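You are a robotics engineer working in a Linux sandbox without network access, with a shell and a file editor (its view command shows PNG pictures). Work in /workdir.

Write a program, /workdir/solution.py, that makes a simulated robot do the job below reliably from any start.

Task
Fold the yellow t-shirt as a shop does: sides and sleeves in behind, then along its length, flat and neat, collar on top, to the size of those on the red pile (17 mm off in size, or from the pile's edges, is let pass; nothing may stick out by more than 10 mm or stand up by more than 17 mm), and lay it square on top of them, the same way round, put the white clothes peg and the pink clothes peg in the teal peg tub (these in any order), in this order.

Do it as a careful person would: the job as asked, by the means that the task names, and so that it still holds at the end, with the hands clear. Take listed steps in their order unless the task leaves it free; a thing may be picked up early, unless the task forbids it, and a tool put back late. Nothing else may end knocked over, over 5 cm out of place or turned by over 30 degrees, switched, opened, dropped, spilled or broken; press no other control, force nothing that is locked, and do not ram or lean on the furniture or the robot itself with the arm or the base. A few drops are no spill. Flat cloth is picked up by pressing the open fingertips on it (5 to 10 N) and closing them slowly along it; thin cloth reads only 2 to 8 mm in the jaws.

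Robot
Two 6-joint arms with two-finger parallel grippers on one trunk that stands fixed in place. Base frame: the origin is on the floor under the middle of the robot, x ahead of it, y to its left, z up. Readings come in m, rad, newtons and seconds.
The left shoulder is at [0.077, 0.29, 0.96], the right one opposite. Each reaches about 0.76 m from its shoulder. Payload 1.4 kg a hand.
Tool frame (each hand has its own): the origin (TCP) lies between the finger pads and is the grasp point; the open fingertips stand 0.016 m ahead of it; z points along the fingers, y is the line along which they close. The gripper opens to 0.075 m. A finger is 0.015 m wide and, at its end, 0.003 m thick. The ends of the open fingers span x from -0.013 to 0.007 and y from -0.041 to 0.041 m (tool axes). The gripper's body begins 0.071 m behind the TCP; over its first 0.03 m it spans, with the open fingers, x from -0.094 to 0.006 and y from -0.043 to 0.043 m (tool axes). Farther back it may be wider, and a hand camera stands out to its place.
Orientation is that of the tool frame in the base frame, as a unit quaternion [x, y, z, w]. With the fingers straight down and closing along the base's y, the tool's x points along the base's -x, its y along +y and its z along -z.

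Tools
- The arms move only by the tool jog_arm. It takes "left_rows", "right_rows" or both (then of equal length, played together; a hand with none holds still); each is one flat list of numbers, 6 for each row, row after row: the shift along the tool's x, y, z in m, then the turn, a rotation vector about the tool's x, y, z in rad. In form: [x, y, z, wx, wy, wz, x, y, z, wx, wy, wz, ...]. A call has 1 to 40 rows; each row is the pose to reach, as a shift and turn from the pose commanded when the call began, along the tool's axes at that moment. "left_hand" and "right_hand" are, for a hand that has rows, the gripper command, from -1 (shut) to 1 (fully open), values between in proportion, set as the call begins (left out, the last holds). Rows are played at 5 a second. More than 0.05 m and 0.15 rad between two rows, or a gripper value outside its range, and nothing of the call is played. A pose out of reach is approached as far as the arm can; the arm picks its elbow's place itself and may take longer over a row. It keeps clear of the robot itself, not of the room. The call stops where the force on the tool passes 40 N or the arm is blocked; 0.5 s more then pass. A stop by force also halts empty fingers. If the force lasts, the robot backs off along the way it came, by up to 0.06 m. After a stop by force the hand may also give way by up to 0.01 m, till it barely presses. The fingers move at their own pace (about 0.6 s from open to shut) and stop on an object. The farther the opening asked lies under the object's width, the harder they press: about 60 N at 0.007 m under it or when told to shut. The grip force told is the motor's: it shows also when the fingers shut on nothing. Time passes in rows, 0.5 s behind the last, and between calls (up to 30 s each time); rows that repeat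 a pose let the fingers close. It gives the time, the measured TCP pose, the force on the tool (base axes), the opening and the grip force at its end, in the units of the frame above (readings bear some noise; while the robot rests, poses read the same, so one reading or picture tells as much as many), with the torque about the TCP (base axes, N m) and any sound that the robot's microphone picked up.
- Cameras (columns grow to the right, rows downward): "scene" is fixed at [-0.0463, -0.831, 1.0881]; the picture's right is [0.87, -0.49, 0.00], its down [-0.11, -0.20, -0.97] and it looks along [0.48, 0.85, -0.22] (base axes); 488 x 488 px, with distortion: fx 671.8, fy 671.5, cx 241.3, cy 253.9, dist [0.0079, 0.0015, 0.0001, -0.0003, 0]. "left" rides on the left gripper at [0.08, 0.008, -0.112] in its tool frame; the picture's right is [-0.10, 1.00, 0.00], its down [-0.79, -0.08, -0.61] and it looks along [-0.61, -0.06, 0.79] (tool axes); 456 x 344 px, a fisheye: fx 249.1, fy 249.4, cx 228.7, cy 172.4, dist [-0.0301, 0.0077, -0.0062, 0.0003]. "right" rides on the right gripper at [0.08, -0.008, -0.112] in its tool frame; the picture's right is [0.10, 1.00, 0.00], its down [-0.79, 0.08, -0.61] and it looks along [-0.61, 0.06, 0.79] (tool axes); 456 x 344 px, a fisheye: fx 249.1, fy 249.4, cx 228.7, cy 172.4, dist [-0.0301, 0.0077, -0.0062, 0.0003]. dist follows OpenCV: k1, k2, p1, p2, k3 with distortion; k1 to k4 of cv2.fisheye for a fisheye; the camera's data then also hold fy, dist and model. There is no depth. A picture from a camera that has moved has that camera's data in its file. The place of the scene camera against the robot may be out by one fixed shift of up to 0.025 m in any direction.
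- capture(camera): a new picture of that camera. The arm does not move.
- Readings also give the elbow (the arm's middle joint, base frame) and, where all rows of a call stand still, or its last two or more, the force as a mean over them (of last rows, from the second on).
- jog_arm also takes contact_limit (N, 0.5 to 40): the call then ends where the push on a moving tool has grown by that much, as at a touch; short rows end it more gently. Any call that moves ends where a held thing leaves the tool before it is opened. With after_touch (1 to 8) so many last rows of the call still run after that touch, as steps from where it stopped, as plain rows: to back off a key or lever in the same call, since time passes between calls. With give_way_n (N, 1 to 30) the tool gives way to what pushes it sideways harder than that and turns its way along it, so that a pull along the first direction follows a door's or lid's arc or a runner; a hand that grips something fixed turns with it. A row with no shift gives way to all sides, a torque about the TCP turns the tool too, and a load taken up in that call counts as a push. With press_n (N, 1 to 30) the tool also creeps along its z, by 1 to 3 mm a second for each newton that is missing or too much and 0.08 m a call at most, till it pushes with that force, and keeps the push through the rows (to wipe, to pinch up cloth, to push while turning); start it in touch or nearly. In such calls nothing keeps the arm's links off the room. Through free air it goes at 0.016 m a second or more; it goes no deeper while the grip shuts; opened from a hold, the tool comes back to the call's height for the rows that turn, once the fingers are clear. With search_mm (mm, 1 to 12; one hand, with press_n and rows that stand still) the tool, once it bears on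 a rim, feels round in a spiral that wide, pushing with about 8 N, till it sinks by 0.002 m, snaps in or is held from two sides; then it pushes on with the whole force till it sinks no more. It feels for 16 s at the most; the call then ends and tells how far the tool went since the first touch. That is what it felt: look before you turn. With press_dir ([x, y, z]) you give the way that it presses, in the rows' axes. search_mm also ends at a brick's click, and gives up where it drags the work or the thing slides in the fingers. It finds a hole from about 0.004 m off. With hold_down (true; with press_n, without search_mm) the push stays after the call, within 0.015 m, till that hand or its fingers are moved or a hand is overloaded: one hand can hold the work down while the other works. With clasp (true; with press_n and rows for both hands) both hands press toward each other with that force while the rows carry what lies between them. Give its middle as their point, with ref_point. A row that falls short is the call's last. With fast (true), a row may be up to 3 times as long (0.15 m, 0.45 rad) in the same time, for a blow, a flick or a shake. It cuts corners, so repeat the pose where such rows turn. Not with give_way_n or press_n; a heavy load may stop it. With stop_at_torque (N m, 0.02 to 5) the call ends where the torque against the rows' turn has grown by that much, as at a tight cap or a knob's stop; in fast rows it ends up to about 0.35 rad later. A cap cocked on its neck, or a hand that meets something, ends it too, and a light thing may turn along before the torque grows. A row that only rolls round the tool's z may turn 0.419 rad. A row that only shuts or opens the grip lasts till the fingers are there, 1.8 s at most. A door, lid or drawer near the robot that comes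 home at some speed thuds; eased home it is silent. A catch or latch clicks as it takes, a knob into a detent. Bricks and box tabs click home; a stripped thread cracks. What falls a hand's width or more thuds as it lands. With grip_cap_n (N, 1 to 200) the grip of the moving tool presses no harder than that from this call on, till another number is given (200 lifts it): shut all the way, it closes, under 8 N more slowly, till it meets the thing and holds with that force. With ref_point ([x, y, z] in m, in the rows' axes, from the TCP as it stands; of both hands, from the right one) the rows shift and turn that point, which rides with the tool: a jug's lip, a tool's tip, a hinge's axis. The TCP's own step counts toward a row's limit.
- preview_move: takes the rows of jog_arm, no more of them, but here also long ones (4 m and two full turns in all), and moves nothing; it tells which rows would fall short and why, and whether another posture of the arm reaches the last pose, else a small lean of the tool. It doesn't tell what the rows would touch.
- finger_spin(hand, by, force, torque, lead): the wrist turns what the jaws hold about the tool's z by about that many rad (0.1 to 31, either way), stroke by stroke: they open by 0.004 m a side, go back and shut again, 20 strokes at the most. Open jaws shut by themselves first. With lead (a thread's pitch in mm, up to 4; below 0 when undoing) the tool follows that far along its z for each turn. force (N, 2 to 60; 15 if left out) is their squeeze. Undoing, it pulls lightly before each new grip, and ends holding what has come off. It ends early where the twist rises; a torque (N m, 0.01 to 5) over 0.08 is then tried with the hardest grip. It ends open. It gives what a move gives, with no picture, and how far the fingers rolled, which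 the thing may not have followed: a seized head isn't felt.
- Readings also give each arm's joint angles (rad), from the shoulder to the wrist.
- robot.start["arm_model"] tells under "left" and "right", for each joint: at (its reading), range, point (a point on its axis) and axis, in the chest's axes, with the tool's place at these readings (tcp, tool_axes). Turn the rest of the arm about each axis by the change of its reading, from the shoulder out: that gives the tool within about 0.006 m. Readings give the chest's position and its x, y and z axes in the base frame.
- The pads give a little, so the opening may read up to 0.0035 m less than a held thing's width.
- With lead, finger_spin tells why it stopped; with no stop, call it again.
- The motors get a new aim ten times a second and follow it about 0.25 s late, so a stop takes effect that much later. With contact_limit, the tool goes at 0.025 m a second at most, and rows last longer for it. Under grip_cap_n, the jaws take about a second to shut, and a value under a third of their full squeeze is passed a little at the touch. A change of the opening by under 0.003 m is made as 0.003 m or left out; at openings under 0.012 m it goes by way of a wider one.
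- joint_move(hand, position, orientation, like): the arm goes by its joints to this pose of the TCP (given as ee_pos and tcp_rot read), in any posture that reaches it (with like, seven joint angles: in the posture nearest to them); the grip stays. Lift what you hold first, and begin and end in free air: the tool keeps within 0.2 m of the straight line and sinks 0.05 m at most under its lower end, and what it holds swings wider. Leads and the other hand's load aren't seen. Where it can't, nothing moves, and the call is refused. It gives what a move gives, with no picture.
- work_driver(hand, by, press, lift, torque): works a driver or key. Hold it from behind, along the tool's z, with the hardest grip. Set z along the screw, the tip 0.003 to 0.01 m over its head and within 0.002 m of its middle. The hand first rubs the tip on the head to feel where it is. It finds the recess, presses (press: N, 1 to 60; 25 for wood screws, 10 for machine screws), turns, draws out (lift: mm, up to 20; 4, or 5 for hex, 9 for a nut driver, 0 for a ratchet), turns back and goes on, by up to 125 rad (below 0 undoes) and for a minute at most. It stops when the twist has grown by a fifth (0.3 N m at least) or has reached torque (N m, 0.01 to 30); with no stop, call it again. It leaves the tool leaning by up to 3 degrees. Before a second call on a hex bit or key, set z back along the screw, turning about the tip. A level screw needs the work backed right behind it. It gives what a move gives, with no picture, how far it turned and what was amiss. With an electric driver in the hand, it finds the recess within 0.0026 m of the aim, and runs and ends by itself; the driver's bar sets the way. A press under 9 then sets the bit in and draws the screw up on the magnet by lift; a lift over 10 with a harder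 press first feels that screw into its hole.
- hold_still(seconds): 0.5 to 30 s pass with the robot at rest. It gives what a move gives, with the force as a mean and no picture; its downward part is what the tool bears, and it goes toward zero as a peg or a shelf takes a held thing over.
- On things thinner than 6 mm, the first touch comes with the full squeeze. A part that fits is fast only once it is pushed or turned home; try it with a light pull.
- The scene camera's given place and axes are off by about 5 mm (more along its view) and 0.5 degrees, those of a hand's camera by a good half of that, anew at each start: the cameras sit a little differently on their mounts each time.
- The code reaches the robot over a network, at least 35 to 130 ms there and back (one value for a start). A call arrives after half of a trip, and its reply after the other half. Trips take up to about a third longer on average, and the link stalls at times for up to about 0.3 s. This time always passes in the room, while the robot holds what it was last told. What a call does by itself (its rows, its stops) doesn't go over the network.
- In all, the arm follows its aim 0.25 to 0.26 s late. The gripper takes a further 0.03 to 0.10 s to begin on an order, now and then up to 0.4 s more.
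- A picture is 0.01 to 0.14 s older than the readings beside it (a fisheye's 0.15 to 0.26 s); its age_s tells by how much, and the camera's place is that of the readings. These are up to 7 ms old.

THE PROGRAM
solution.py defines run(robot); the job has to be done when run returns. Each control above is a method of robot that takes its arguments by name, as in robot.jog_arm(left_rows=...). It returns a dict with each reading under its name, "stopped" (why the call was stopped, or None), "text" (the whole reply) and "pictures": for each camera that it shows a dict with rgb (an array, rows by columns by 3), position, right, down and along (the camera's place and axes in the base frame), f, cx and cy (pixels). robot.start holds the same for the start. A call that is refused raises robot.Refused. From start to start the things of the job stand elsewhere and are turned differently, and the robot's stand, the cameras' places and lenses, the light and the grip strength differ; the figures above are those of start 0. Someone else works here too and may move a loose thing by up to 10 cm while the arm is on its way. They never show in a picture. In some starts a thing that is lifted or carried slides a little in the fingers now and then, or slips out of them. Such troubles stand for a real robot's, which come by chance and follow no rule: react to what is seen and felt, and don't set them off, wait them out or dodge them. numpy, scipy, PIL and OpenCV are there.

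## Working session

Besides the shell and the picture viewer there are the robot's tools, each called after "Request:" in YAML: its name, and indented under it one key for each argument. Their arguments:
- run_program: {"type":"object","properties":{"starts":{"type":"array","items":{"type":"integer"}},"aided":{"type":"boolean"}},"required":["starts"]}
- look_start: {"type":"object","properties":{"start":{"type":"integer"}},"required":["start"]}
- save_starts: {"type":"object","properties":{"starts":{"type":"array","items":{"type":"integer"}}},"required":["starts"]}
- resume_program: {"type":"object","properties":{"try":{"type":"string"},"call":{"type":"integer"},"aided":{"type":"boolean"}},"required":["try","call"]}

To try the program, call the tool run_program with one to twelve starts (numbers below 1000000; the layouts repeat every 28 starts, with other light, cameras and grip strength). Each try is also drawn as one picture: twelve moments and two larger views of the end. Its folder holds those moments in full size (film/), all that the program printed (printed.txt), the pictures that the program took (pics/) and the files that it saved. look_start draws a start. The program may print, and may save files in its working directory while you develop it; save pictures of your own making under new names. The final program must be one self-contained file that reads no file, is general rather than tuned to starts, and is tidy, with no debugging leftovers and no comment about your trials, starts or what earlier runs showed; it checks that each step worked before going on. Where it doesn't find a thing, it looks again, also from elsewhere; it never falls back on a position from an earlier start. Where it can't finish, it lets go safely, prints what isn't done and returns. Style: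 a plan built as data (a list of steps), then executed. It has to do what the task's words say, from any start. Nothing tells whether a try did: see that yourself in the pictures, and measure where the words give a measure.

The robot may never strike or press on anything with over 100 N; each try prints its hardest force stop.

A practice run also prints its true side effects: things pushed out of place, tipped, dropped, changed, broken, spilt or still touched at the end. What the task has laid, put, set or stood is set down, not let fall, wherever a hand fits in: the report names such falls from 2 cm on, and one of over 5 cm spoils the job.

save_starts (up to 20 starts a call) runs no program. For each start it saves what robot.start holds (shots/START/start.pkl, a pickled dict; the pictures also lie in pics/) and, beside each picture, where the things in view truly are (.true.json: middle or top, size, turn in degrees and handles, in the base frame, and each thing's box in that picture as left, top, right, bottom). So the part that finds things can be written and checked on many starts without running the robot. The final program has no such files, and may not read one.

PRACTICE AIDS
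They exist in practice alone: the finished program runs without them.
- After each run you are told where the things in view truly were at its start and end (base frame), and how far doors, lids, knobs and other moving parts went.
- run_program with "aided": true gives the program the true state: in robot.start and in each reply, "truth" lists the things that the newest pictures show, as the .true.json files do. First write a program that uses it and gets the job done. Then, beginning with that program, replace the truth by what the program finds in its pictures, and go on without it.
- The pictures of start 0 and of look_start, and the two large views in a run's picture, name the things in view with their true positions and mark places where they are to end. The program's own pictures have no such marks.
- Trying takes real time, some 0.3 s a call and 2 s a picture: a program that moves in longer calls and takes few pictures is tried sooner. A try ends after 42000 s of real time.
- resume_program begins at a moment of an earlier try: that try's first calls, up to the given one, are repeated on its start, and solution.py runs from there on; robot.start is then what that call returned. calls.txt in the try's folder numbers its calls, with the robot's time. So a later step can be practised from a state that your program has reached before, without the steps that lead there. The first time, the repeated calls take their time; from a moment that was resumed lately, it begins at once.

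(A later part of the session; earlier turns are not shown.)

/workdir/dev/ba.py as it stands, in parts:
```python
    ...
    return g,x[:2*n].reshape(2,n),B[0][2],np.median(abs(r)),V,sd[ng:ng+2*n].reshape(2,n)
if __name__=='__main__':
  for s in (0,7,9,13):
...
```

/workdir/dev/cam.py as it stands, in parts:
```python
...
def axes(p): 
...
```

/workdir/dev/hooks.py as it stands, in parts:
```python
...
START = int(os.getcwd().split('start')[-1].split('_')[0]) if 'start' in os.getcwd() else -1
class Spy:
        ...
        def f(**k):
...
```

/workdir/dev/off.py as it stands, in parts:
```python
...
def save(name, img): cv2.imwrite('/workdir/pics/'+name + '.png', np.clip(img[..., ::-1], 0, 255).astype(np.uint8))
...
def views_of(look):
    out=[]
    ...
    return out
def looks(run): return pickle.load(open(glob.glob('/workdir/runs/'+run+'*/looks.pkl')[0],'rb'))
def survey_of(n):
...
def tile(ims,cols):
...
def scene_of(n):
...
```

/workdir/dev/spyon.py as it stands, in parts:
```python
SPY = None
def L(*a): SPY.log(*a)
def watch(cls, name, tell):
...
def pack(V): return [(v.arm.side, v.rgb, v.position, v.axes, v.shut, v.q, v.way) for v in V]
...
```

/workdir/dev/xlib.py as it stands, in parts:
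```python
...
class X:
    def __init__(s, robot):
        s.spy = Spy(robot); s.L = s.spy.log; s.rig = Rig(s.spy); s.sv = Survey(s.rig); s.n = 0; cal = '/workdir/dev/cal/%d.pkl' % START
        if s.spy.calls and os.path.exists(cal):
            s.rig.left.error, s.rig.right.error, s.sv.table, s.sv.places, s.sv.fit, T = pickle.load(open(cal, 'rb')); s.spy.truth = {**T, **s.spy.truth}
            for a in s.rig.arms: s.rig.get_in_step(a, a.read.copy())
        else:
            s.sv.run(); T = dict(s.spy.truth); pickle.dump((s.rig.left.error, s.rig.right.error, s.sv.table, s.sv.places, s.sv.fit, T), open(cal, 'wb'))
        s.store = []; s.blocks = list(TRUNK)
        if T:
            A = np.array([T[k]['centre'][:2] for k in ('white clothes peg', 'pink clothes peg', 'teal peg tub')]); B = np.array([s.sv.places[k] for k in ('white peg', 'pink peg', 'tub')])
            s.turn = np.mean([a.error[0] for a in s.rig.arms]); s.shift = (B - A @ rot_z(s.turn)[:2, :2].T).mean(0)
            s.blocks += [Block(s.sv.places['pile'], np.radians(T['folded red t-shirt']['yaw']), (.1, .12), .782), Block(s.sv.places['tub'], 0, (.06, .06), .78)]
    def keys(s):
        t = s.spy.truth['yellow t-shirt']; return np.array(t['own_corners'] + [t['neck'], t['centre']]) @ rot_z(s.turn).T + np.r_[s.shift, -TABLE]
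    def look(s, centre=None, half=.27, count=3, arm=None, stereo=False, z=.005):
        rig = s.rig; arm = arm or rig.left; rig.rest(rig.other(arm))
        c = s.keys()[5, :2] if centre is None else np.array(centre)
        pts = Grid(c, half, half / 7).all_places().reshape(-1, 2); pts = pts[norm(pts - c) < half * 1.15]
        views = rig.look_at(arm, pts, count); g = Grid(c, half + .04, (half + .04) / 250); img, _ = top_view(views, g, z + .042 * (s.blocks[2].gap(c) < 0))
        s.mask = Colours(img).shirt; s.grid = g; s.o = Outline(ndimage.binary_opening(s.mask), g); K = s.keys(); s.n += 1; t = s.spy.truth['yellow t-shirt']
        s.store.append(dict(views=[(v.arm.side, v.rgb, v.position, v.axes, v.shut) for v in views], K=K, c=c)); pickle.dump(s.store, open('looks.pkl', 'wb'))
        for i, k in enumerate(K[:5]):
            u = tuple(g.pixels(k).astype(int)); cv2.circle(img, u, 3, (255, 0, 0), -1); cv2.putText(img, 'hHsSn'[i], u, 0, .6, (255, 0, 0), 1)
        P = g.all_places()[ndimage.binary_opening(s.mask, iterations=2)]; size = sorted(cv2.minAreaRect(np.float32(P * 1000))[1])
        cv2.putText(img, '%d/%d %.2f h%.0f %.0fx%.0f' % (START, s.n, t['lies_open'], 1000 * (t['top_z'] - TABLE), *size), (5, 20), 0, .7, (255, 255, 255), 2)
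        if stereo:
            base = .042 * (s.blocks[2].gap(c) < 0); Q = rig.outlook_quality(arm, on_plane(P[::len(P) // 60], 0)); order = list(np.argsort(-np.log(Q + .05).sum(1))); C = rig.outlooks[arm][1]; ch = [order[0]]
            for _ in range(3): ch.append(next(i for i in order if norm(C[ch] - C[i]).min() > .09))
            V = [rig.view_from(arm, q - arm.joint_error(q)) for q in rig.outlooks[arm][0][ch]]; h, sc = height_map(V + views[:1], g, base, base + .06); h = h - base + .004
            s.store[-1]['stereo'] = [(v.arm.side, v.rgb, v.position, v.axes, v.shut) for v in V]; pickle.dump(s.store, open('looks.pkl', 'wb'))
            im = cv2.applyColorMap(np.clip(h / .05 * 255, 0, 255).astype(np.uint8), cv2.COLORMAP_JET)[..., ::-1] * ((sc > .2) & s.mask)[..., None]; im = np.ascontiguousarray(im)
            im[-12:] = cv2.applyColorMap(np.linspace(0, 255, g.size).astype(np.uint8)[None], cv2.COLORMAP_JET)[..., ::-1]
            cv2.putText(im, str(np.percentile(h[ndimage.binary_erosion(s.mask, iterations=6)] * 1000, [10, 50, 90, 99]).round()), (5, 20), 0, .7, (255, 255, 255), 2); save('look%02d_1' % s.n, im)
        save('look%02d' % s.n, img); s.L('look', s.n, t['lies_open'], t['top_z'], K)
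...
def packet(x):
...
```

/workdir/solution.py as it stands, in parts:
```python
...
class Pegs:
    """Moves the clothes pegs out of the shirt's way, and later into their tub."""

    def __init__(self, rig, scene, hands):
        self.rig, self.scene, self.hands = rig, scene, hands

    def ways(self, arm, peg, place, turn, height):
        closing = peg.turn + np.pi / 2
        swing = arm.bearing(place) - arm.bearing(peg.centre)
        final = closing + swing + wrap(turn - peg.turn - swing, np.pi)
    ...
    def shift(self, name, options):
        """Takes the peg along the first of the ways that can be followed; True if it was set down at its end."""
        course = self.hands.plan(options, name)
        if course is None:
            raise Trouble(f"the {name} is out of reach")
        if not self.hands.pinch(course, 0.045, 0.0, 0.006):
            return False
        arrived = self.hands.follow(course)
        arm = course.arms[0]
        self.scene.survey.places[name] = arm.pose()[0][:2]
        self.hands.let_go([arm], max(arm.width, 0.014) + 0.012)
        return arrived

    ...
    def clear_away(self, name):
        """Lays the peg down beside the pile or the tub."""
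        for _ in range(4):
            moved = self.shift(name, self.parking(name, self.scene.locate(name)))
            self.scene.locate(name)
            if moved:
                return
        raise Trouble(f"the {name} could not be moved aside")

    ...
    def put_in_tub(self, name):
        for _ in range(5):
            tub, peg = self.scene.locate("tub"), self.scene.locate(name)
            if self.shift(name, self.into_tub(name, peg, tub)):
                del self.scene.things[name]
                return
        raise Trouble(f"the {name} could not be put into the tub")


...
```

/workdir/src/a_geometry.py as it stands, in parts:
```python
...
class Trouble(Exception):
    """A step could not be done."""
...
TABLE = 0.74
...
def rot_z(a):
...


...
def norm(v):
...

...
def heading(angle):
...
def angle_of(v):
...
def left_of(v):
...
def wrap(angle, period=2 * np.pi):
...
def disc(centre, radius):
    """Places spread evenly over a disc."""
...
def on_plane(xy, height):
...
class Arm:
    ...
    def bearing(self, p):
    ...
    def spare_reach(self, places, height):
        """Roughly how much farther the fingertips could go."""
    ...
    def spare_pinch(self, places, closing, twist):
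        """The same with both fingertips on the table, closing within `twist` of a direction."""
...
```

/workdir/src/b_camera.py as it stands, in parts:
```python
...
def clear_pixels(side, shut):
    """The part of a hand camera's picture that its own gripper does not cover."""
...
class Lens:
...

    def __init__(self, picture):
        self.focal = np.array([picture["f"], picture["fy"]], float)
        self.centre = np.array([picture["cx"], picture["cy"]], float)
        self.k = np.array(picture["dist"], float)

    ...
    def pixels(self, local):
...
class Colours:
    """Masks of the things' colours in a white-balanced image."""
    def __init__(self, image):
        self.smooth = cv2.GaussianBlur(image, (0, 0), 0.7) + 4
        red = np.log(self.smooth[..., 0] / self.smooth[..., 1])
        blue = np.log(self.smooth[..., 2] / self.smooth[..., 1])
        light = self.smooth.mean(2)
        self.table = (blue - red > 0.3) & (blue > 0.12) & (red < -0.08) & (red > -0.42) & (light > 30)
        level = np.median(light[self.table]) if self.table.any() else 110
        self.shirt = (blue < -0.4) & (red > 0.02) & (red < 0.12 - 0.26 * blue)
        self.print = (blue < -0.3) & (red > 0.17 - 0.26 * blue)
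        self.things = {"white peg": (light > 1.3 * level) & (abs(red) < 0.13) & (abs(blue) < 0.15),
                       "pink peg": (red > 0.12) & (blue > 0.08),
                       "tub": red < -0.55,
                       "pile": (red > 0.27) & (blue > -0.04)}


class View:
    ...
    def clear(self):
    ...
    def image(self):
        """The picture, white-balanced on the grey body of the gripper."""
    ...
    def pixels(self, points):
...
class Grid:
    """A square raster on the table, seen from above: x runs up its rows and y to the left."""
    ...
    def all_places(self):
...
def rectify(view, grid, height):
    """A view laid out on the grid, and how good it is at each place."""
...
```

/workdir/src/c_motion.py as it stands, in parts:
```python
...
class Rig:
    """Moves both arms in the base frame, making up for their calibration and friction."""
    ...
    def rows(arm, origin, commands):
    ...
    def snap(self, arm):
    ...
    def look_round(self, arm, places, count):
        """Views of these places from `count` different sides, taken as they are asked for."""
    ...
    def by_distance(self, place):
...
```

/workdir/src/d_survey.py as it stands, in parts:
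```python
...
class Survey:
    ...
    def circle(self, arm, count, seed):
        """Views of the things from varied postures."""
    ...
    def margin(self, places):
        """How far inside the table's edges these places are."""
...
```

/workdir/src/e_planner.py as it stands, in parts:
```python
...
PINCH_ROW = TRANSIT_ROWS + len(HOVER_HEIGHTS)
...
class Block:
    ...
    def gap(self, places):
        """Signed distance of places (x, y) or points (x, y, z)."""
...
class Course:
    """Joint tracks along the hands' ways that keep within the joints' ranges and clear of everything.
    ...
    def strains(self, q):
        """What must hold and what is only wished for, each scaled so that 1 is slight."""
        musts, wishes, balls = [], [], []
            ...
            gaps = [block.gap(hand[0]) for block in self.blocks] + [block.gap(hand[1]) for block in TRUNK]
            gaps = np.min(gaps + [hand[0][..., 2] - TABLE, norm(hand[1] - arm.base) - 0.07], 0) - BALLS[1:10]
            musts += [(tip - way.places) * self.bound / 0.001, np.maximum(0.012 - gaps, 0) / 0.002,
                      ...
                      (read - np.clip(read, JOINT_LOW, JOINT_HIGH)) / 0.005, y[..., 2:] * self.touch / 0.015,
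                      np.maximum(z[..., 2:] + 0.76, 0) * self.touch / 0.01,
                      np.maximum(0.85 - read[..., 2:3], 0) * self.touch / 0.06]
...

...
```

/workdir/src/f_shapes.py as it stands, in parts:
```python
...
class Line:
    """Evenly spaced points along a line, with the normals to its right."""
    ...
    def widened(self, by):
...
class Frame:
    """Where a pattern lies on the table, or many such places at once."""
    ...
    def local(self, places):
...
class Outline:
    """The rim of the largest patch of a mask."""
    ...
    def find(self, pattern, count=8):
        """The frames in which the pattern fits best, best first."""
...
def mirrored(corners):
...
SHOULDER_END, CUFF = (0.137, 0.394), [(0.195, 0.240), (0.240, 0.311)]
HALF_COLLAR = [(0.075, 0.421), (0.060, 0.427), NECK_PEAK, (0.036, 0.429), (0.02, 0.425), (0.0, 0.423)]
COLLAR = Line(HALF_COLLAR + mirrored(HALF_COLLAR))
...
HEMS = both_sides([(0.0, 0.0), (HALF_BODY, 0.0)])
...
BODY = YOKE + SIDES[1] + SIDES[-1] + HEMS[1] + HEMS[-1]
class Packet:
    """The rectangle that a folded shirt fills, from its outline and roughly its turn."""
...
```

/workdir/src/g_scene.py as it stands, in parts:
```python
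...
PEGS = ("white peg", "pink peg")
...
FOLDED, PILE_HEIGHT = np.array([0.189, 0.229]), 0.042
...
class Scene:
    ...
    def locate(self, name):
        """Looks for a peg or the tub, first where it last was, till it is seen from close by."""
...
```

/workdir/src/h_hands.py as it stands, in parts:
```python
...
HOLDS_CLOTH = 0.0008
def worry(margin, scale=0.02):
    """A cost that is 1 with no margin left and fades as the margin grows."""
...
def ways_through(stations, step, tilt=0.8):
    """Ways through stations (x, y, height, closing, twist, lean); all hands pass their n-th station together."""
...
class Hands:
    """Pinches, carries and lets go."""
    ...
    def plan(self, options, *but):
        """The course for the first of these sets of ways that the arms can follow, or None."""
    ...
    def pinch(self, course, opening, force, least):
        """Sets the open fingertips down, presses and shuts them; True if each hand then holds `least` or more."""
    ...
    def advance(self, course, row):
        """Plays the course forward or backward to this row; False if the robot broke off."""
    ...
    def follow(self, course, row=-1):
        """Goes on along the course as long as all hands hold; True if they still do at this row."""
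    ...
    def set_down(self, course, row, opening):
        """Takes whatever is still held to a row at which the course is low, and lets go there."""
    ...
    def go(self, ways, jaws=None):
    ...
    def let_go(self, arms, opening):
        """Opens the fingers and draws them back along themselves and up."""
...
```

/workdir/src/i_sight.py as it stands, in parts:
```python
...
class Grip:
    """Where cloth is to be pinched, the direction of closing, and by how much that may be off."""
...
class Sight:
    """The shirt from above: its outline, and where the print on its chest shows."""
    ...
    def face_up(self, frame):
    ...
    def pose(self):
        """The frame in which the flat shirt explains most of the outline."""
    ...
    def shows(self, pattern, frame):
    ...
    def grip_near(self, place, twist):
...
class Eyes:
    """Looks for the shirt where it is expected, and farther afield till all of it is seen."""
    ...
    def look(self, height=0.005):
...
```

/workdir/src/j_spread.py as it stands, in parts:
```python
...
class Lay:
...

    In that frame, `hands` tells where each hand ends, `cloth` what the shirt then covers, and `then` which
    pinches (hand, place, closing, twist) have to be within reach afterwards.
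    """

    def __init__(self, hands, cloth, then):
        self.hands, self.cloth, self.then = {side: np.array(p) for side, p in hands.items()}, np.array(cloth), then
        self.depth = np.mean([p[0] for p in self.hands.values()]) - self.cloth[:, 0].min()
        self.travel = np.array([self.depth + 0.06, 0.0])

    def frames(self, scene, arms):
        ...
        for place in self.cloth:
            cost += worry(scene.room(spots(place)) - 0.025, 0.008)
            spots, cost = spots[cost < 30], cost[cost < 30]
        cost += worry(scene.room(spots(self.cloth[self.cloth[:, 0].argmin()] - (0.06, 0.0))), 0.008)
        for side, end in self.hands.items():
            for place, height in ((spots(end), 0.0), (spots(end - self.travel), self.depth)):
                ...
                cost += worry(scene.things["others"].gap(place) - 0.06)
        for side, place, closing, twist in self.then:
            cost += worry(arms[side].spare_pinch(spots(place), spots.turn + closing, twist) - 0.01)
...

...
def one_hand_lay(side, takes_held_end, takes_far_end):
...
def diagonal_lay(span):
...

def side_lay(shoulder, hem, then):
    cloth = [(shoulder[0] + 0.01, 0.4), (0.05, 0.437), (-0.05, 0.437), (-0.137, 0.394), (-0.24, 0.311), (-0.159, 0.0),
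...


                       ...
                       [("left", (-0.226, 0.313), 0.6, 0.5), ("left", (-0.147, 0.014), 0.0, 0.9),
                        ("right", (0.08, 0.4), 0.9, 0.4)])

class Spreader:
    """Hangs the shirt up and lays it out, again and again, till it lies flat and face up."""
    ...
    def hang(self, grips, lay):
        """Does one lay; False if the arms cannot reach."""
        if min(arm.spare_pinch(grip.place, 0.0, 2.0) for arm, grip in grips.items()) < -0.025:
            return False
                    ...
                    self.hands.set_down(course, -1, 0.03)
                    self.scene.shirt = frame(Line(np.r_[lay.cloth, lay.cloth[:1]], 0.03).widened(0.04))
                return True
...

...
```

View /workdir/pics/tmp.png

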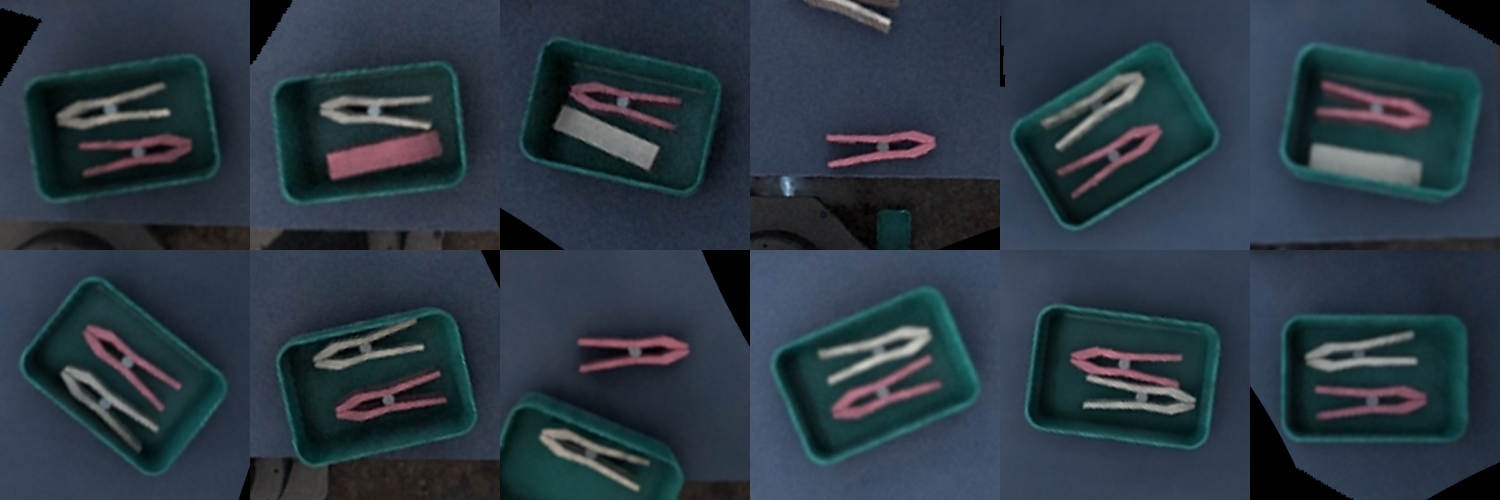

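```bash
cd /workdir && cat > src/m_pegs.py <<'E'
# ---------------------------------------------------------------- the pegs

class Pegs:
    """Moves the clothes pegs out of the shirt's way, and later into their tub."""

    def __init__(self, rig, scene, hands):
        self.rig, self.scene, self.hands = rig, scene, hands

    @staticmethod
    def ways(arm, peg, place, turn, height):
        closing = peg.turn + np.pi / 2
        swing = arm.bearing(place) - arm.bearing(peg.centre)
        final = closing + swing + wrap(turn - peg.turn - swing, np.pi)
        return ways_through({arm: [(*peg.centre, 0.0, closing, 0.06, 0), (*peg.centre, 0.08, closing, 0.3, 0),
                                   (*place, 0.08, final, 0.15, 0), (*place, height, final, 0.1, 0)]},
                            np.array([0.02, 0.035, 0.013]), 0.4)

    def shift(self, name, options, may_lower=lambda view: True):
        """Takes the peg along the first of the ways that can be followed; True if it was set down at its end."""
        hands = self.hands
        course = hands.plan(options, name)
        if course is None:
            raise Trouble(f"the {name} is out of reach")
        if not hands.pinch(course, 0.045, 0.0, 0.006):
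            return False
        arm, places = course.arms[0], course.ways[0].places
        overhead = np.flatnonzero(norm(places[:, :2] - places[-1, :2]) < 0.001)[0]
        arrived = hands.follow(course, overhead) and may_lower(self.rig.snap(arm)) and hands.follow(course)
        if not arrived and arm.width > HOLDS_CLOTH:
            hands.advance(course, PINCH_ROW)
        self.scene.survey.places[name] = arm.pose()[0][:2]
        hands.let_go([arm], max(arm.width, 0.014) + 0.012)
        return arrived

    def intrusion(self, places):
        """How far these places lie within the part of the table that the shirt needs."""
        along = left_of(heading(self.scene.survey.table[0]))
        return (places - self.scene.pile.origin) @ along

    def parking(self, name, peg):
        """Ways to free spots beside the pile or the tub."""
        scene = self.scene
        spots = scene.spots(0.01, np.arange(0, np.pi, 0.2))
        spots = spots[(self.intrusion(spots.origin) < 0.2) & (scene.survey.margin(spots.origin) > 0.03)]
        rim = ((-0.04, 0), (0.04, 0), (0, -0.035), (0, 0.035), (0, 0), *itertools.product((-0.03, 0.03), (-0.015, 0.015)))
        room = np.min([scene.room(spots(x, y), name) for x, y in rim], 0)
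        cost = worry(-self.intrusion(spots.origin), 0.04) + worry(room - 0.012, 0.008)
        for arm in self.rig.by_distance(scene.things["tub"].centre):
            reach = arm.spare_pinch(spots.origin, spots.turn + np.pi / 2, 0.0)
            costs = np.where((room > 0.004) & (reach > 0), cost + worry(reach - 0.02, 0.01), np.inf)
            for _ in range(4):
                if np.isfinite(costs).any():
                    spot = spots[costs.argmin()]
                    costs[(norm(spots.origin - spot.origin) < 0.03) & (abs(spots.turn - spot.turn) < 0.7)] = np.inf
                    yield self.ways(arm, peg, spot.origin, spot.turn, 0.002)

    def clear_away(self, name):
        """Lays the peg down where the shirt will not sweep over it."""
        moved = False
        for _ in range(5):
            peg = self.scene.locate(name)
            if self.intrusion(peg.centre) < (0.1 if moved else 0.0):
                return
            moved = self.shift(name, self.parking(name, peg))
        raise Trouble(f"the {name} could not be moved aside")

    def contents(self, tub):
        """Where in the tub the pegs that it holds are seen."""
        grid = Grid(tub.centre, 0.07, 0.001)
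        view = next(self.rig.look_round(self.rig.by_distance(tub.centre)[0], disc(tub.centre, 0.07), 1))
        colours, places = Colours(rectify(view, grid, 0.015)[0]), grid.all_places()
        found = {name: places[colours.in_tub[name] & (tub.gap(places) < -0.004)] for name in PEGS}
        return {name: seen.mean(0) for name, seen in found.items() if len(seen) > 150}

    def into_tub(self, peg, tub, contents):
        """Ways into the emptier half of the tub, the deepest first."""
        inside = Frame(tub.centre, tub.turn)
        half = inside(0.0, -np.copysign(0.01, sum(inside.local(place)[1] for place in contents.values())))
        for height in (0.01, 0.02, 0.035, 0.05):
            for arm in self.rig.by_distance(tub.centre):
                nearer = inside(np.clip(inside.local(arm.base[:2]), [-0.012, -0.008], [0.012, 0.008]))
                for place in (half, nearer):
                    yield self.ways(arm, peg, place, tub.turn, height)

    def tub_is_below(self, view):
        tub = self.scene.things["tub"]
        around = on_plane(disc(tub.centre, 0.06), 0.03)
        at = np.clip(view.pixels(around[tub.gap(around[:, :2]) < 0]), 0, [455, 343]).astype(int)[:, ::-1]
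        seen = clear_pixels(view.arm.side, False)[tuple(at.T)]
        return seen.sum() < 8 or Colours(view.image()).table[tuple(at[seen].T)].mean() < 0.3

    def put_in_tub(self, name):
        for _ in range(6):
            tub = self.scene.locate("tub")
            contents = self.contents(tub)
            if name in contents:
                del self.scene.things[name]
                return
            self.shift(name, self.into_tub(self.scene.locate(name), tub, contents), self.tub_is_below)
        raise Trouble(f"the {name} could not be put into the tub")


E
python3 - <<'E'
p='/workdir/src/b_camera.py'; s=open(p).read()
s=s.replace('''(blue > -0.04)}
''','''(blue > -0.04)}
        self.in_tub = {"white peg": (light > level) & (abs(red) < 0.16) & (abs(blue + 0.04) < 0.15), "pink peg": red > 0.2}
''')
open(p,'w').write(s)
E
cat > src/k_fold.py <<'E'
# ---------------------------------------------------------------- folding

STRIP_WIDTH = 0.186


def rolled_over(grip, goal, rise):
    """Stations that turn pinched cloth over, on a low arc."""
    across = angle_of(grip.place - goal)
    askew = wrap(grip.closing - across, np.pi)
    return [(*(grip.place + (goal - grip.place) * share), height, across + askew * (1 - 2 * share), grip.twist, 0)
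            for share, height in ((0, -0.003), (0.03, 0.015), (0.3, rise), (0.7, rise), (1, 0.02))]


class Strip:
    """The shirt with both sides folded in: its frame, at the middle of the hem, and its sides along its length."""

    def __init__(self, outline, frame):
        for _ in range(2):
            x, y = frame.local(outline.points).T
            facing = (outline.normals @ frame.axes.T)[:, 0]
            lines = [np.polyfit(y[on], x[on], 1) for on in ((side * facing > 0.7) & (abs(y - 0.2) < 0.18)
                                                            for side in (-1, 1))]
            slant, middle = np.mean(lines, 0)
            frame = Frame(frame(middle, np.median(y[(abs(x - middle) < 0.07) & (y < 0.2)])), frame.turn - slant)
        self.frame, self.points = frame, frame.local(outline.points)
        self.widths = np.polyval(lines[1] - lines[0], [0.0, 0.4])
        self.length = self.points[:, 1].max()
        self.bulge = abs(self.points[:, 0]).max() - self.widths.mean() / 2


class Folder:
    """Folds the spread shirt."""

    def __init__(self, rig, scene, hands, eyes, spreader):
        self.rig, self.scene, self.hands, self.eyes, self.spreader = rig, scene, hands, eyes, spreader
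        self.sight = self.frame = self.strip = self.packet = None

    def move(self, options, opening, least=HOLDS_CLOTH, release=0.03):
        """Pinches the cloth, takes it along the first of the ways that can be followed, and lets go."""
        course = self.hands.plan(options)
        if course is None:
            return False
        if not self.hands.pinch(course, opening, 7.0, least):
            raise Trouble("the fingers did not get hold of the shirt")
        held = self.hands.follow(course)
        self.hands.set_down(course, -1, release)
        if not held:
            raise Trouble("the shirt slipped out of the fingers")
        return True

    def spread(self):
        self.sight, self.frame = self.spreader.spread()

    def fold_first_side(self):
        """Hangs the shirt by the line of the fold and lays it face down, the side on top."""
        grips = {arm: self.sight.grip_near(self.frame(FOLD_POINTS[arm.side]), 0.3) for arm in self.rig.arms}
        for grip in grips.values():
            grip.place, grip.closing = self.frame(-FOLD_LINE, self.frame.local(grip.place)[1]), self.frame.turn + ALONG
        if not self.spreader.hang(grips, FOLDING_LAY):
            raise Trouble("the line of the first fold is out of reach")
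        self.sight = self.eyes.look()
        open_half = COLLAR + FLANKS[-1] + HEMS[-1]
        self.frame = self.sight.outline.find(open_half)[0]
        if self.sight.shows(open_half, self.frame) < 0.6 or self.sight.face_up(self.frame):
            raise Trouble("the first side is not folded neatly")

    def fold_second_side(self):
        """Turns the other side over by the sleeve's tip and the hem's corner."""
        frame, (left, right) = self.frame, self.rig.arms
        points = frame.local(self.sight.outline.points)
        edge = points[(points[:, 0] > 0.05) & (abs(points[:, 1] - 0.2) < 0.17)]
        first_fold = np.polyfit(edge[:, 1], edge[:, 0], 1)

        def roll(place, askew, twist, rise):
            mirror = np.polyval(first_fold, place[1]) - STRIP_WIDTH - 0.0135
            return rolled_over(Grip(frame(place), frame.turn + askew, twist), frame(2 * mirror - place[0], place[1]), rise)

        tip = points[(points @ (-1.0, 0.1)).argmax()] + (0.014, 0.0)
        corner = roll(points[points.sum(1).argmin()] + (0.012, 0.014), 0.0, 0.3, 0.035)
        if not self.move([ways_through({left: corner, right: roll(tip, -0.6, 0.2, 0.07)}, 0.02)], 0.038):
            for stations in self.order([corner, roll(tip, 0.8, 0.3, 0.07)]):
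                if not self.move([ways_through({left: stations}, 0.02)], 0.038):
                    raise Trouble("the second side is out of reach")
        self.scene.shirt = frame(list(itertools.product(np.linspace(-0.14, 0.13, 6), np.linspace(-0.03, 0.47, 10))))
        self.strip = Strip(self.eyes.look(0.008).outline, frame)
        if abs(self.strip.widths - FOLDED[0]).max() > 0.03 or self.strip.bulge > 0.025:
            raise Trouble("the second side is not folded neatly")

    def collar_ways(self, near, far, tow):
        strip, frame, stations = self.strip, self.strip.frame, {}
        for arm, side in ((far, -1), (near, 1)):
            x = side * (strip.widths[1] / 2 - 0.014)
            top = strip.points[abs(strip.points[:, 0] - x) < 0.004, 1].max() - 0.013
            stations[arm] = [(*frame(x - side * slack, y), height, frame.turn + ALONG - 0.7 * side * askew, 0.25, 0)
                             for slack, y, height, askew in (
                                 (0, top, -0.003, 1), (0, top + 0.015, 0.02, 1), (0.003, top + tow, 0.055, 1),
                                 (0.003, top + tow - 0.03, 0.08, 0.6), (0.003, tow + 0.255, 0.09, -0.4),
                                 (0.003, tow + 0.12, 0.075, -1), (0.003, tow + 0.045, 0.028, -1))]
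        return ways_through(stations, 0.025)

    def fold_length(self):
        """Draws the strip straight by its shoulders and turns them over onto the hem."""
        frame = self.strip.frame
        options = (self.collar_ways(*arms, tow) for tow in (0.1, 0.05, 0.14) for arms in itertools.permutations(self.rig.arms))
        if not self.move(options, 0.042):
            raise Trouble("the shoulders are out of reach")
        self.scene.shirt = disc(frame(0.0, 0.21), 0.2)
        self.packet = Packet(self.eyes.look(0.018).outline, frame.turn + np.pi)
        if abs(self.packet.size - FOLDED).max() > 0.03:
            raise Trouble("the folded shirt is not of the pile's size")


E
cat > dev/spyshirt.py <<'E'
STORE = []; MOST_LAYS = 8
def keys(sc):
    T = SPY.truth
    if 'yellow t-shirt' not in T: return None
    if not hasattr(SPY, 'shift'):
        SPY.turn = np.mean([a.error[0] for a in sc.rig.arms]); SPY.shift = sc.pile.origin - rot_z(SPY.turn)[:2, :2] @ np.array(T['folded red t-shirt']['centre'][:2])
    t = T['yellow t-shirt']; return np.array(t['own_corners'] + [t['neck'], t['centre']]) @ rot_z(SPY.turn).T + np.r_[SPY.shift, -TABLE]
_tv = top_view
def top_view(views, grid, height):
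    r = _tv(views, grid, height); top_view.last = (views, grid, height, r[0]); return r
NOTE = ['']
def _look(eyes, sight, *a):
    views, g, h, img = top_view.last; K = keys(eyes.scene); img = img.copy(); o = sight.outline
    STORE.append(dict(views=pack(views), K=K, c=o.centre, h=h, note=NOTE[0])); pickle.dump(STORE, open('looks.pkl', 'wb')); n = len(STORE)
    text = '%d/%d %s' % (START, n, NOTE[0])
    if K is not None:
        for i, k in enumerate(K[:5]):
            u = tuple(g.pixels(k).astype(int)); cv2.circle(img, u, 2, (255, 0, 0), -1); cv2.putText(img, 'hHsSn'[i], u, 0, .6, (255, 0, 0), 1)
        text += ' h%.0f' % (1000 * (SPY.truth['yellow t-shirt']['top_z'] - TABLE))
    mid = g.pixels((o.points.min(0) + o.points.max(0)) / 2); half = 190 if np.ptp(o.points, axis=0).max() > .33 else 120
    img = cv2.resize(cv2.getRectSubPix(img.clip(0, 255).astype(np.uint8), (2 * half, 2 * half), tuple(mid.tolist())), (380, 380), interpolation=cv2.INTER_CUBIC)
    cv2.putText(img, text, (5, 20), 0, .7, (255, 255, 255), 2); save('look%02d' % n, img); L('look', n, NOTE[0], round(o.area, 3), o.centre)
watch(Eyes, 'look', _look)
watch(Sight, 'pose', lambda s, f: L('  pose', f.origin, round(f.turn % 6.283, 2), 'up' * bool(s.face_up(f)), [round(s.shows(p, f), 2).item() for p in (COLLAR, FLANKS[1], FLANKS[-1], BODY)]))
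_moves = Spreader.moves
def _m(s, *a):
    for m in _moves(s, *a): NOTE[0] = m[0]; L(' try', m[0], *[g.place for g in m[1].values()]); yield m
Spreader.moves = _m
watch(Lay, 'ways', lambda s, r, g, f: L('  lay', f.origin, round(float(f.turn), 2)))
watch(Strip, '__init__', lambda s, r, *a: L('  strip', s.widths, s.length, s.bulge))
watch(Packet, '__init__', lambda s, r, *a: L('  packet', s.size, s.frame.origin, s.frame.turn))
def is_hem(s, sight, grip):
    K = keys(s.scene); d = norm(K[:5, :2] - grip.place); L('  end is', 'hHsSn'[d.argmin()], d.min()); return d.argmin() < 2
Spreader.is_hem = is_hem
Folder.order = lambda s, x: x if START // 28 % 2 == 0 else x[::-1]
E
cat > dev/mock.py <<'E'
# dry run of the planning with ideal cloth: python3 dev/mock.py layouts...
exec(open('/workdir/dev/off.py').read())
import time
MOST_LAYS=8
def play(s,tracks,jaws=None,push=0.,settle=0):
    for a,t in tracks.items(): a.aim=a.read=a.command=np.array(t[-1]); a.in_step=True; a.width=.006
    return True
Rig.play=play
LOG=[]
_c=Course.__init__
def ci(s,*a):
    _c(s,*a)
    if s.pinch: LOG.append(''.join(a.side[0] for a in s.arms)+('%.0f'%s.fault if s.sound else '!%.0f'%s.fault)); Course.last=s
Course.__init__=ci
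HALF=[(0,0),(.159,0),(.159,.258),*CUFF,(.21,.343),(.173,.373),SHOULDER_END]+HALF_COLLAR
FULL=np.array(HALF+mirrored(HALF))
def sight_of(P,up=None):
    g=Grid(P.mean(0),.4,.0015); m=cv2.fillPoly(np.zeros((g.size,g.size),np.uint8),[g.pixels(P).round().astype(np.int32)],1)
    s=Sight.__new__(Sight); s.outline=Outline(m,g); s.print=np.zeros((0,2)) if up is None else np.tile(up,(1000,1)); return s
def report(n):
    print(n,' '.join(LOG),end=' | '); LOG.clear()
def fr(f): return '(%.2f %.2f %.0f)'%(*f.origin,np.degrees(f.turn))
if __name__=='__main__':
  for n in map(int,sys.argv[1:]):
    t=time.time(); sc=scene_of(n); rig=sc.rig; l,r=rig.arms; hands=Hands(rig,sc); eyes=Eyes(rig,sc); sp=Spreader(rig,sc,hands,eyes); fo=Folder(rig,sc,hands,eyes,sp); fo.order=lambda x:x
    for p in PEGS: sc.things.pop(p,None)
    print('\n',n,end=': ')
    try:
        sp.hang({l:Grip(sc.shirt.mean(0),0,1)},one_hand_lay('left','left','right')); report('L'+fr(sp.laid))
        sp.hang({l:Grip(sp.laid(-.45,0),0,1)},one_hand_lay('left','right','left')); report('R'+fr(sp.laid)); f=sp.laid
        sp.hang({r:Grip(f(-.02,0),f.turn,.7),l:Grip(f(-.49,0),f.turn,.7)},diagonal_lay(.47)); report('C'+fr(sp.laid)); f=sp.laid
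        sp.hang({r:Grip(f(-.28,.23),f.turn+.5,.4),l:Grip(f(0,.47),f.turn,.8)},SIDE_LAY); report('D'+fr(sp.laid)); f=sp.laid
        fo.frame,fo.sight=f,sight_of(f(FULL))
        shapes=iter([lambda:sp.laid(FULL.clip(-1,[.097,1])),lambda:sp.laid(FULL.clip([-.09,-1],[.097,1])),lambda:Frame(np.mean([w.places[-1,:2] for w in Course.last.ways],0),sp.laid.turn)(np.array([(-.094,-.04),(.094,-.04),(.094,.19),(-.094,.19)]))])
        eyes.look=lambda *a: sight_of(next(shapes)())
        fo.fold_first_side(); report('F'+fr(sp.laid)); fo.fold_second_side(); report('G'); fo.fold_length(); report('H'+fr(fo.packet.frame))
        if 'Stacker' in globals():
            exec(open('/workdir/dev/mock2.py').read())
    except Trouble as e: report('TROUBLE '+str(e))
    print('%.0fs'%(time.time()-t),end='')
E
(python3 dev/mock.py 0 1 3 4 6 8 12 > /tmp/m1 2>&1 & python3 dev/mock.py 19 20 21 24 11 13 2 > /tmp/m2 2>&1; wait; cat /tmp/m1 /tmp/m2)
```

```text
 0: L(0.61 0.47 69) l0 | R(0.39 -0.10 252) l0 | C(0.76 -0.28 18) rl0 | D(0.50 0.10 174) rl1 | F(0.50 0.43 174) lr0 | G lr!22 l0 l3 | H(0.47 0.21 354) rl1 | 8s
 1: L(0.54 0.53 73) l0 | R(0.38 -0.08 257) l0 | C(0.74 -0.25 14) rl0 | D(0.50 0.45 170) rl0 | TROUBLE the line of the first fold is out of reach lr!5 lr!5 lr!5 lr!5 lr!5 | 6s
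 3: L(0.59 0.33 69) l0 | R(0.35 -0.20 248) l0 | C(0.71 -0.11 9) rl0 | D(0.49 0.29 174) rl0 | F(0.44 0.40 179) lr0 | G lr!13 l0 l0 | H(0.43 0.18 359) rl0 | 8s
 4: L(0.51 0.50 78) l0 | R(0.38 -0.08 257) l0 | C(0.68 0.00 5) rl1 | D(0.50 0.43 170) rl2 | F(0.46 0.44 174) lr1 | G lr!14 l0 l0 | H(0.44 0.22 354) rl1 | 6s
 6: L(0.59 0.38 78) l0 | R(0.45 -0.21 261) l0 | C(0.73 -0.10 5) rl!5 rl0 | D(0.73 -0.10 5) rl!6 rl!6 rl!6 rl!6 rl!6 | TROUBLE the line of the first fold is out of reach  | 6s
 8: L(0.57 0.47 69) l0 | R(0.36 -0.09 252) l0 | C(0.66 0.00 5) rl1 | D(0.50 0.43 170) rl1 | F(0.46 0.44 174) lr0 | G lr!16 l0 l0 | H(0.44 0.22 354) rl0 | 6s
 12: L(0.59 0.51 64) l0 | R(0.36 -0.08 257) l0 | C(0.71 -0.24 9) rl0 | D(0.49 0.47 170) rl0 | F(0.51 0.51 165) lr!5 lr!5 lr1 | G lr!22 l0 l0 | H(0.45 0.30 345) rl!32 lr3 | 9s
 19: L(0.56 0.43 78) l0 | R(0.40 -0.15 257) l0 | C(0.70 -0.05 5) rl!5 rl0 | D(0.51 0.33 174) rl3 | F(0.50 0.40 174) lr0 | G lr!19 l0 l4 | H(0.47 0.18 354) rl0 | 8s
 20: L(0.60 0.44 64) l0 | R(0.35 -0.14 252) l0 | C(0.74 -0.33 14) rl0 | D(0.50 0.43 170) rl1 | F(0.46 0.44 174) lr0 | G lr!15 l0 l0 | H(0.44 0.22 354) rl0 | 6s
 21: L(0.59 0.44 64) l0 | R(0.34 -0.15 257) l0 | C(0.66 -0.33 5) rl0 | D(0.49 0.44 170) rl0 | F(0.42 0.43 179) lr0 | G lr!14 l0 l0 | H(0.42 0.21 359) rl0 | 7s
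 24: L(0.62 0.36 64) l0 | R(0.38 -0.19 252) l0 | C(0.70 -0.04 5) rl3 | D(0.50 0.36 174) rl4 | TROUBLE the line of the first fold is out of reach lr!4 lr!4 lr!4 lr!4 lr!4 | 7s
 11: L(0.40 0.51 87) l0 | R(0.41 -0.04 266) l0 | C(0.71 -0.14 9) rl0 | D(0.62 0.36 119) rl0 | F(0.45 0.59 165) lr0 | G lr!23 l0 l0 | TROUBLE the shoulders are out of reach rl!59 lr!41 rl!100 lr!86 rl!28 lr!7 | 8s
 13: L(0.48 0.53 83) l0 | R(0.48 -0.06 270) l0 | C(0.61 -0.15 353) rl0 | D(0.48 0.50 165) rl0 | F(0.45 0.50 170) lr0 | G lr!15 l0 l0 | H(0.41 0.29 350) rl!8 lr0 | 8s
 2: L(0.46 0.60 87) l0 | R(0.45 0.09 289) l0 | C(0.62 0.06 5) rl4 | D(0.59 0.53 133) rl0 | F(0.59 0.53 138) lr0 | G lr2 | TROUBLE the shoulders are out of reach rl!42 lr!74 rl!80 lr!114 rl!12 lr!41 | 9s
```

```bash
cd /workdir && python3 - <<'E'
p='/workdir/src/e_planner.py'; s=open(p).read()
s=s.replace("hand[0][..., 2] - TABLE, norm","hand[0][..., 2] - TABLE + 0.01, norm").replace("z[..., 2:] + 0.76, 0)","z[..., 2:] + 0.69, 0)")
open(p,'w').write(s)
p='/workdir/src/j_spread.py'; s=open(p).read()
s=s.replace('''    In that frame, `hands` tells where each hand ends, `cloth` what the shirt then covers, and `then` which
    pinches (hand, place, closing, twist) have to be within reach afterwards.
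    """

    def __init__(self, hands, cloth, then):
        self.hands, self.cloth, self.then = {side: np.array(p) for side, p in hands.items()}, np.array(cloth), then
        self.depth = np.mean([p[0] for p in self.hands.values()]) - self.cloth[:, 0].min()
''','''    In that frame, `hands` tells where each hand ends and `cloth` what the shirt then covers. The steps that follow
    need `pinches` (hand, place, closing, twist), `reaches` (hand, place) and `room` (places).
    """

    def __init__(self, hands, cloth, pinches, reaches=(), room=()):
        self.hands, self.rim = {side: np.array(p) for side, p in hands.items()}, Line(cloth + cloth[:1], 0.045)
        self.pinches, self.reaches, self.room = pinches, reaches, [*room, np.subtract(min(cloth), (0.06, 0.0))]
        self.cloth = np.r_[cloth, self.rim.points]
        self.depth = np.mean([p[0] for p in self.hands.values()]) - min(cloth)[0]
''')
s=s.replace('''        cost += worry(scene.room(spots(self.cloth[self.cloth[:, 0].argmin()] - (0.06, 0.0))), 0.008)
''','''        cost += sum(worry(scene.room(spots(place))) for place in self.room)
        cost += sum(worry(arms[side].spare_reach(spots(place), 0.03) - 0.03) for side, place in self.reaches)
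''').replace("in self.then:","in self.pinches:").replace("frame(Line(np.r_[lay.cloth, lay.cloth[:1]], 0.03).widened(0.04))","frame(lay.rim.widened(0.04))")
s=s.replace("            cost += worry(scene.room(spots(place)) - 0.025, 0.008)","            cost = np.maximum(cost, worry(scene.room(spots(place)) - 0.025, 0.008))")
s=s.replace("def side_lay(shoulder, hem, then):","def side_lay(shoulder, hem, *needs):").replace("cloth, then)","cloth, *needs)")
s=s.replace('''("right", (0.08, 0.4), 0.9, 0.4)])''','''("right", (0.08, 0.4), 0.9, 0.4)], [("right", (0.08, 0.14))], [(-0.17, 0.47)])''')
s=s.replace("< -0.025:","< -0.05:")
open(p,'w').write(s)
p='/workdir/src/k_fold.py'; s=open(p).read()
s=s.replace("for tow in (0.1, 0.05, 0.14) for arms in itertools.permutations(self.rig.arms))","for arms in itertools.permutations(self.rig.arms[::-1])\n                   for tow in (0.06, 0.09, 0.12, 0.15, 0.18) if arms[0].spare_reach(frame(0.08, tow + 0.045), 0.03) > 0.02)")
open(p,'w').write(s)
E
cat > src/l_stack.py <<'E'
# ---------------------------------------------------------------- onto the pile

PACKET_RIM = FOLDED / 2 * list(itertools.product((-1, 0, 1), repeat=2))


class Stacker:
    """Brings the folded shirt within reach of both hands and lays it on the pile."""

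    def __init__(self, rig, scene, hands, eyes, folder):
        self.rig, self.scene, self.hands, self.eyes, self.folder = rig, scene, hands, eyes, folder

    def slides(self):
        """Ways to draw the packet along by its right side: straight, then round a pivot, then straight again."""
        scene, (left, right), start = self.scene, self.rig.arms, self.folder.packet.frame
        before, pivot_x, pivot_y, turn, after = np.array(list(itertools.product(
            (0.0, 0.03, 0.06), (-0.09, -0.06, -0.03), (-0.04, -0.07, -0.1, -0.13, -0.16), np.arange(0, -2.1, -0.15),
            np.arange(0, 0.31, 0.02)))).T
        pivot = np.c_[pivot_x, pivot_y]
        centre = start(np.c_[pivot_x + before, pivot_y])
        path = [Frame(Frame(centre, start.turn + share * turn)(-pivot), start.turn + share * turn)
                for share in np.linspace(0, 1, 6)]
        path.append(Frame(path[-1](np.c_[after, 0 * after]), path[-1].turn))
        cost = worry(np.min([scene.room(frames(p)) for frames in path[2:] for p in PACKET_RIM], 0) - 0.012, 0.008)
        cost += 0.2 * abs(turn) + 2 * (before + after) + 4 * abs(turn * (pivot_y + 0.13))
        cost += worry(scene.room(path[-1](0.135, 0.045)), 0.01)
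        for arm in self.rig.arms:
            cost += worry(arm.spare_pinch(path[-1](-0.082 * arm.sign, 0.045), path[-1].turn, 0.2))
        grip = (self.folder.packet.size[0] / 2 - 0.012, -0.015)
        for best in np.argsort(cost)[:60:10]:
            stations = [(*start(grip), height, start.turn + np.pi, 0.15, 0) for height in (-0.003, 0.015)]
            for frames, height, lean in zip(path, (0.02, 0.025, 0.025, 0.025, 0.025, 0.02, 0.012), np.linspace(0, 0.9, 7)):
                stations.append((*frames[best](grip), height, frames.turn[best] + np.pi, 0.15, lean))
            yield ways_through({left: stations}, 0.018)

    def carries(self):
        """Ways to lift the packet by its sides and unroll it over the pile, the best hold first."""
        packet, pile = self.folder.packet, self.scene.pile
        turn = packet.frame.turn + wrap(pile.turn - packet.frame.turn)
        for holds in ((0.045, 0.045), (0.02, 0.045), (0.045, 0.02), (0.0, 0.045), (0.02, 0.02), (-0.03, 0.06)):
            stations, hang = {}, np.mean(holds) + packet.size[1] / 2
            for arm, y in zip(self.rig.arms, holds):
                x, inward = -arm.sign * (packet.size[0] / 2 - 0.012), np.pi * (arm.sign < 0)
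                held = x + arm.sign * 0.016
                lift = ((x, y, -0.003, 0), (held, y, 0.02, 0), (held, y - 0.04, 0.12, 0.2), (held, y - 0.1, hang + 0.04, 0.4),
                        (held, y - 0.1, hang + 0.09, 0.4))
                lay = ((-hang - 0.015, hang + 0.05, 0.4), (-hang - 0.005, hang + 0.008, 0.5), (-0.53 * hang, 0.67 * hang, 0.7),
                       (-0.01, 0.038, 0.9), (0.003, 0.013, 1.0))
                stations[arm] = [(*packet.frame(u, v), h, packet.frame.turn + inward, 0.2, lean) for u, v, h, lean in lift]
                stations[arm] += [(*pile(held, y + v), PILE_HEIGHT + h, turn + inward, 0.2, lean) for v, h, lean in lay]
            if all(arm.spare_pinch(np.array(rows[0][:2]), rows[0][3], 0.4) > -0.04
                   and arm.spare_reach(np.array(rows[-1][:2]), 0.05) > -0.03 for arm, rows in stations.items()):
                yield ways_through(stations, 0.02)

    def bring_near(self):
        folder = self.folder
        for _ in range(3):
            if self.hands.plan(self.carries()):
                return
            if not folder.move(self.slides(), 0.05, 0.0037, 0.02):
                break
            place, tool = self.rig.left.pose()
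            self.scene.shirt = disc(place[:2], 0.25)
            folder.packet = folder.measure(self.eyes.look(0.018))
        raise Trouble("the folded shirt cannot be carried to the pile")

    def stack(self):
        folder, pile = self.folder, self.scene.pile
        if not folder.move(self.carries(), 0.05, 0.0037, 0.02):
            raise Trouble("the pile is out of reach")
        self.scene.shirt = disc(pile.origin, 0.2)
        folder.packet = folder.measure(self.eyes.look(PILE_HEIGHT + 0.018))


E
python3 - <<'E'
p='/workdir/src/k_fold.py'; s=open(p).read()
s=s.replace('''        self.packet = Packet(self.eyes.look(0.018).outline, frame.turn + np.pi)
        if abs(self.packet.size - FOLDED).max() > 0.03:
            raise Trouble("the folded shirt is not of the pile's size")
''','''        self.packet = self.measure(self.eyes.look(0.018))

    @staticmethod
    def measure(sight):
        outline = sight.outline
        packet = Packet(outline, outline.find(COLLAR)[0].turn if len(sight.print) < 100 else
                        angle_of(outline.centre - np.median(sight.print, axis=0)) - np.pi / 2)
        if abs(packet.size - FOLDED).max() > 0.03:
            raise Trouble("the folded shirt is not of the pile's size")
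        return packet
''')
open(p,'w').write(s)
E
cat > /tmp/a.py <<'E'
exec(open('/workdir/dev/off.py').read())
ims=[]
for run in ('022','023','026','013'):
    for lk in looks(run)[-2:]:
        g=Grid(lk['c'],.25,.0015); im,seen=top_view(views_of(lk),g,.02); c=Colours(im); s=Sight(Outline(ndimage.binary_opening(c.shirt&seen,iterations=2),g),c)
        f=s.outline.find(COLLAR)[0]; print(run,len(s.print),s.shows(COLLAR,f).round(2),f.local(np.median(s.print,0)).round(3) if len(s.print) else '',np.percentile(f.local(s.print),[2,98],axis=0).round(3).tolist() if len(s.print) else '')
        ims.append(im.copy())
save('tmp',tile(ims,4))
E
python3 /tmp/a.py
```

```text
022 0 0.95  
022 1415 0.98 [-0.004  0.284] [[-0.045, 0.245], [0.036, 0.324]]
023 1089 0.95 [-0.002  0.29 ] [[-0.044, 0.25], [0.033, 0.328]]
023 1137 0.9 [0.018 0.289] [[-0.024, 0.252], [0.061, 0.317]]
026 1024 0.95 [-0.011  0.286] [[-0.049, 0.249], [0.026, 0.326]]
026 858 0.94 [0.004 0.294] [[-0.034, 0.261], [0.046, 0.331]]
013 1082 0.96 [0.007 0.275] [[-0.038, 0.236], [0.047, 0.316]]
013 911 0.96 [0.006 0.271] [[-0.03, 0.232], [0.037, 0.31]]
```

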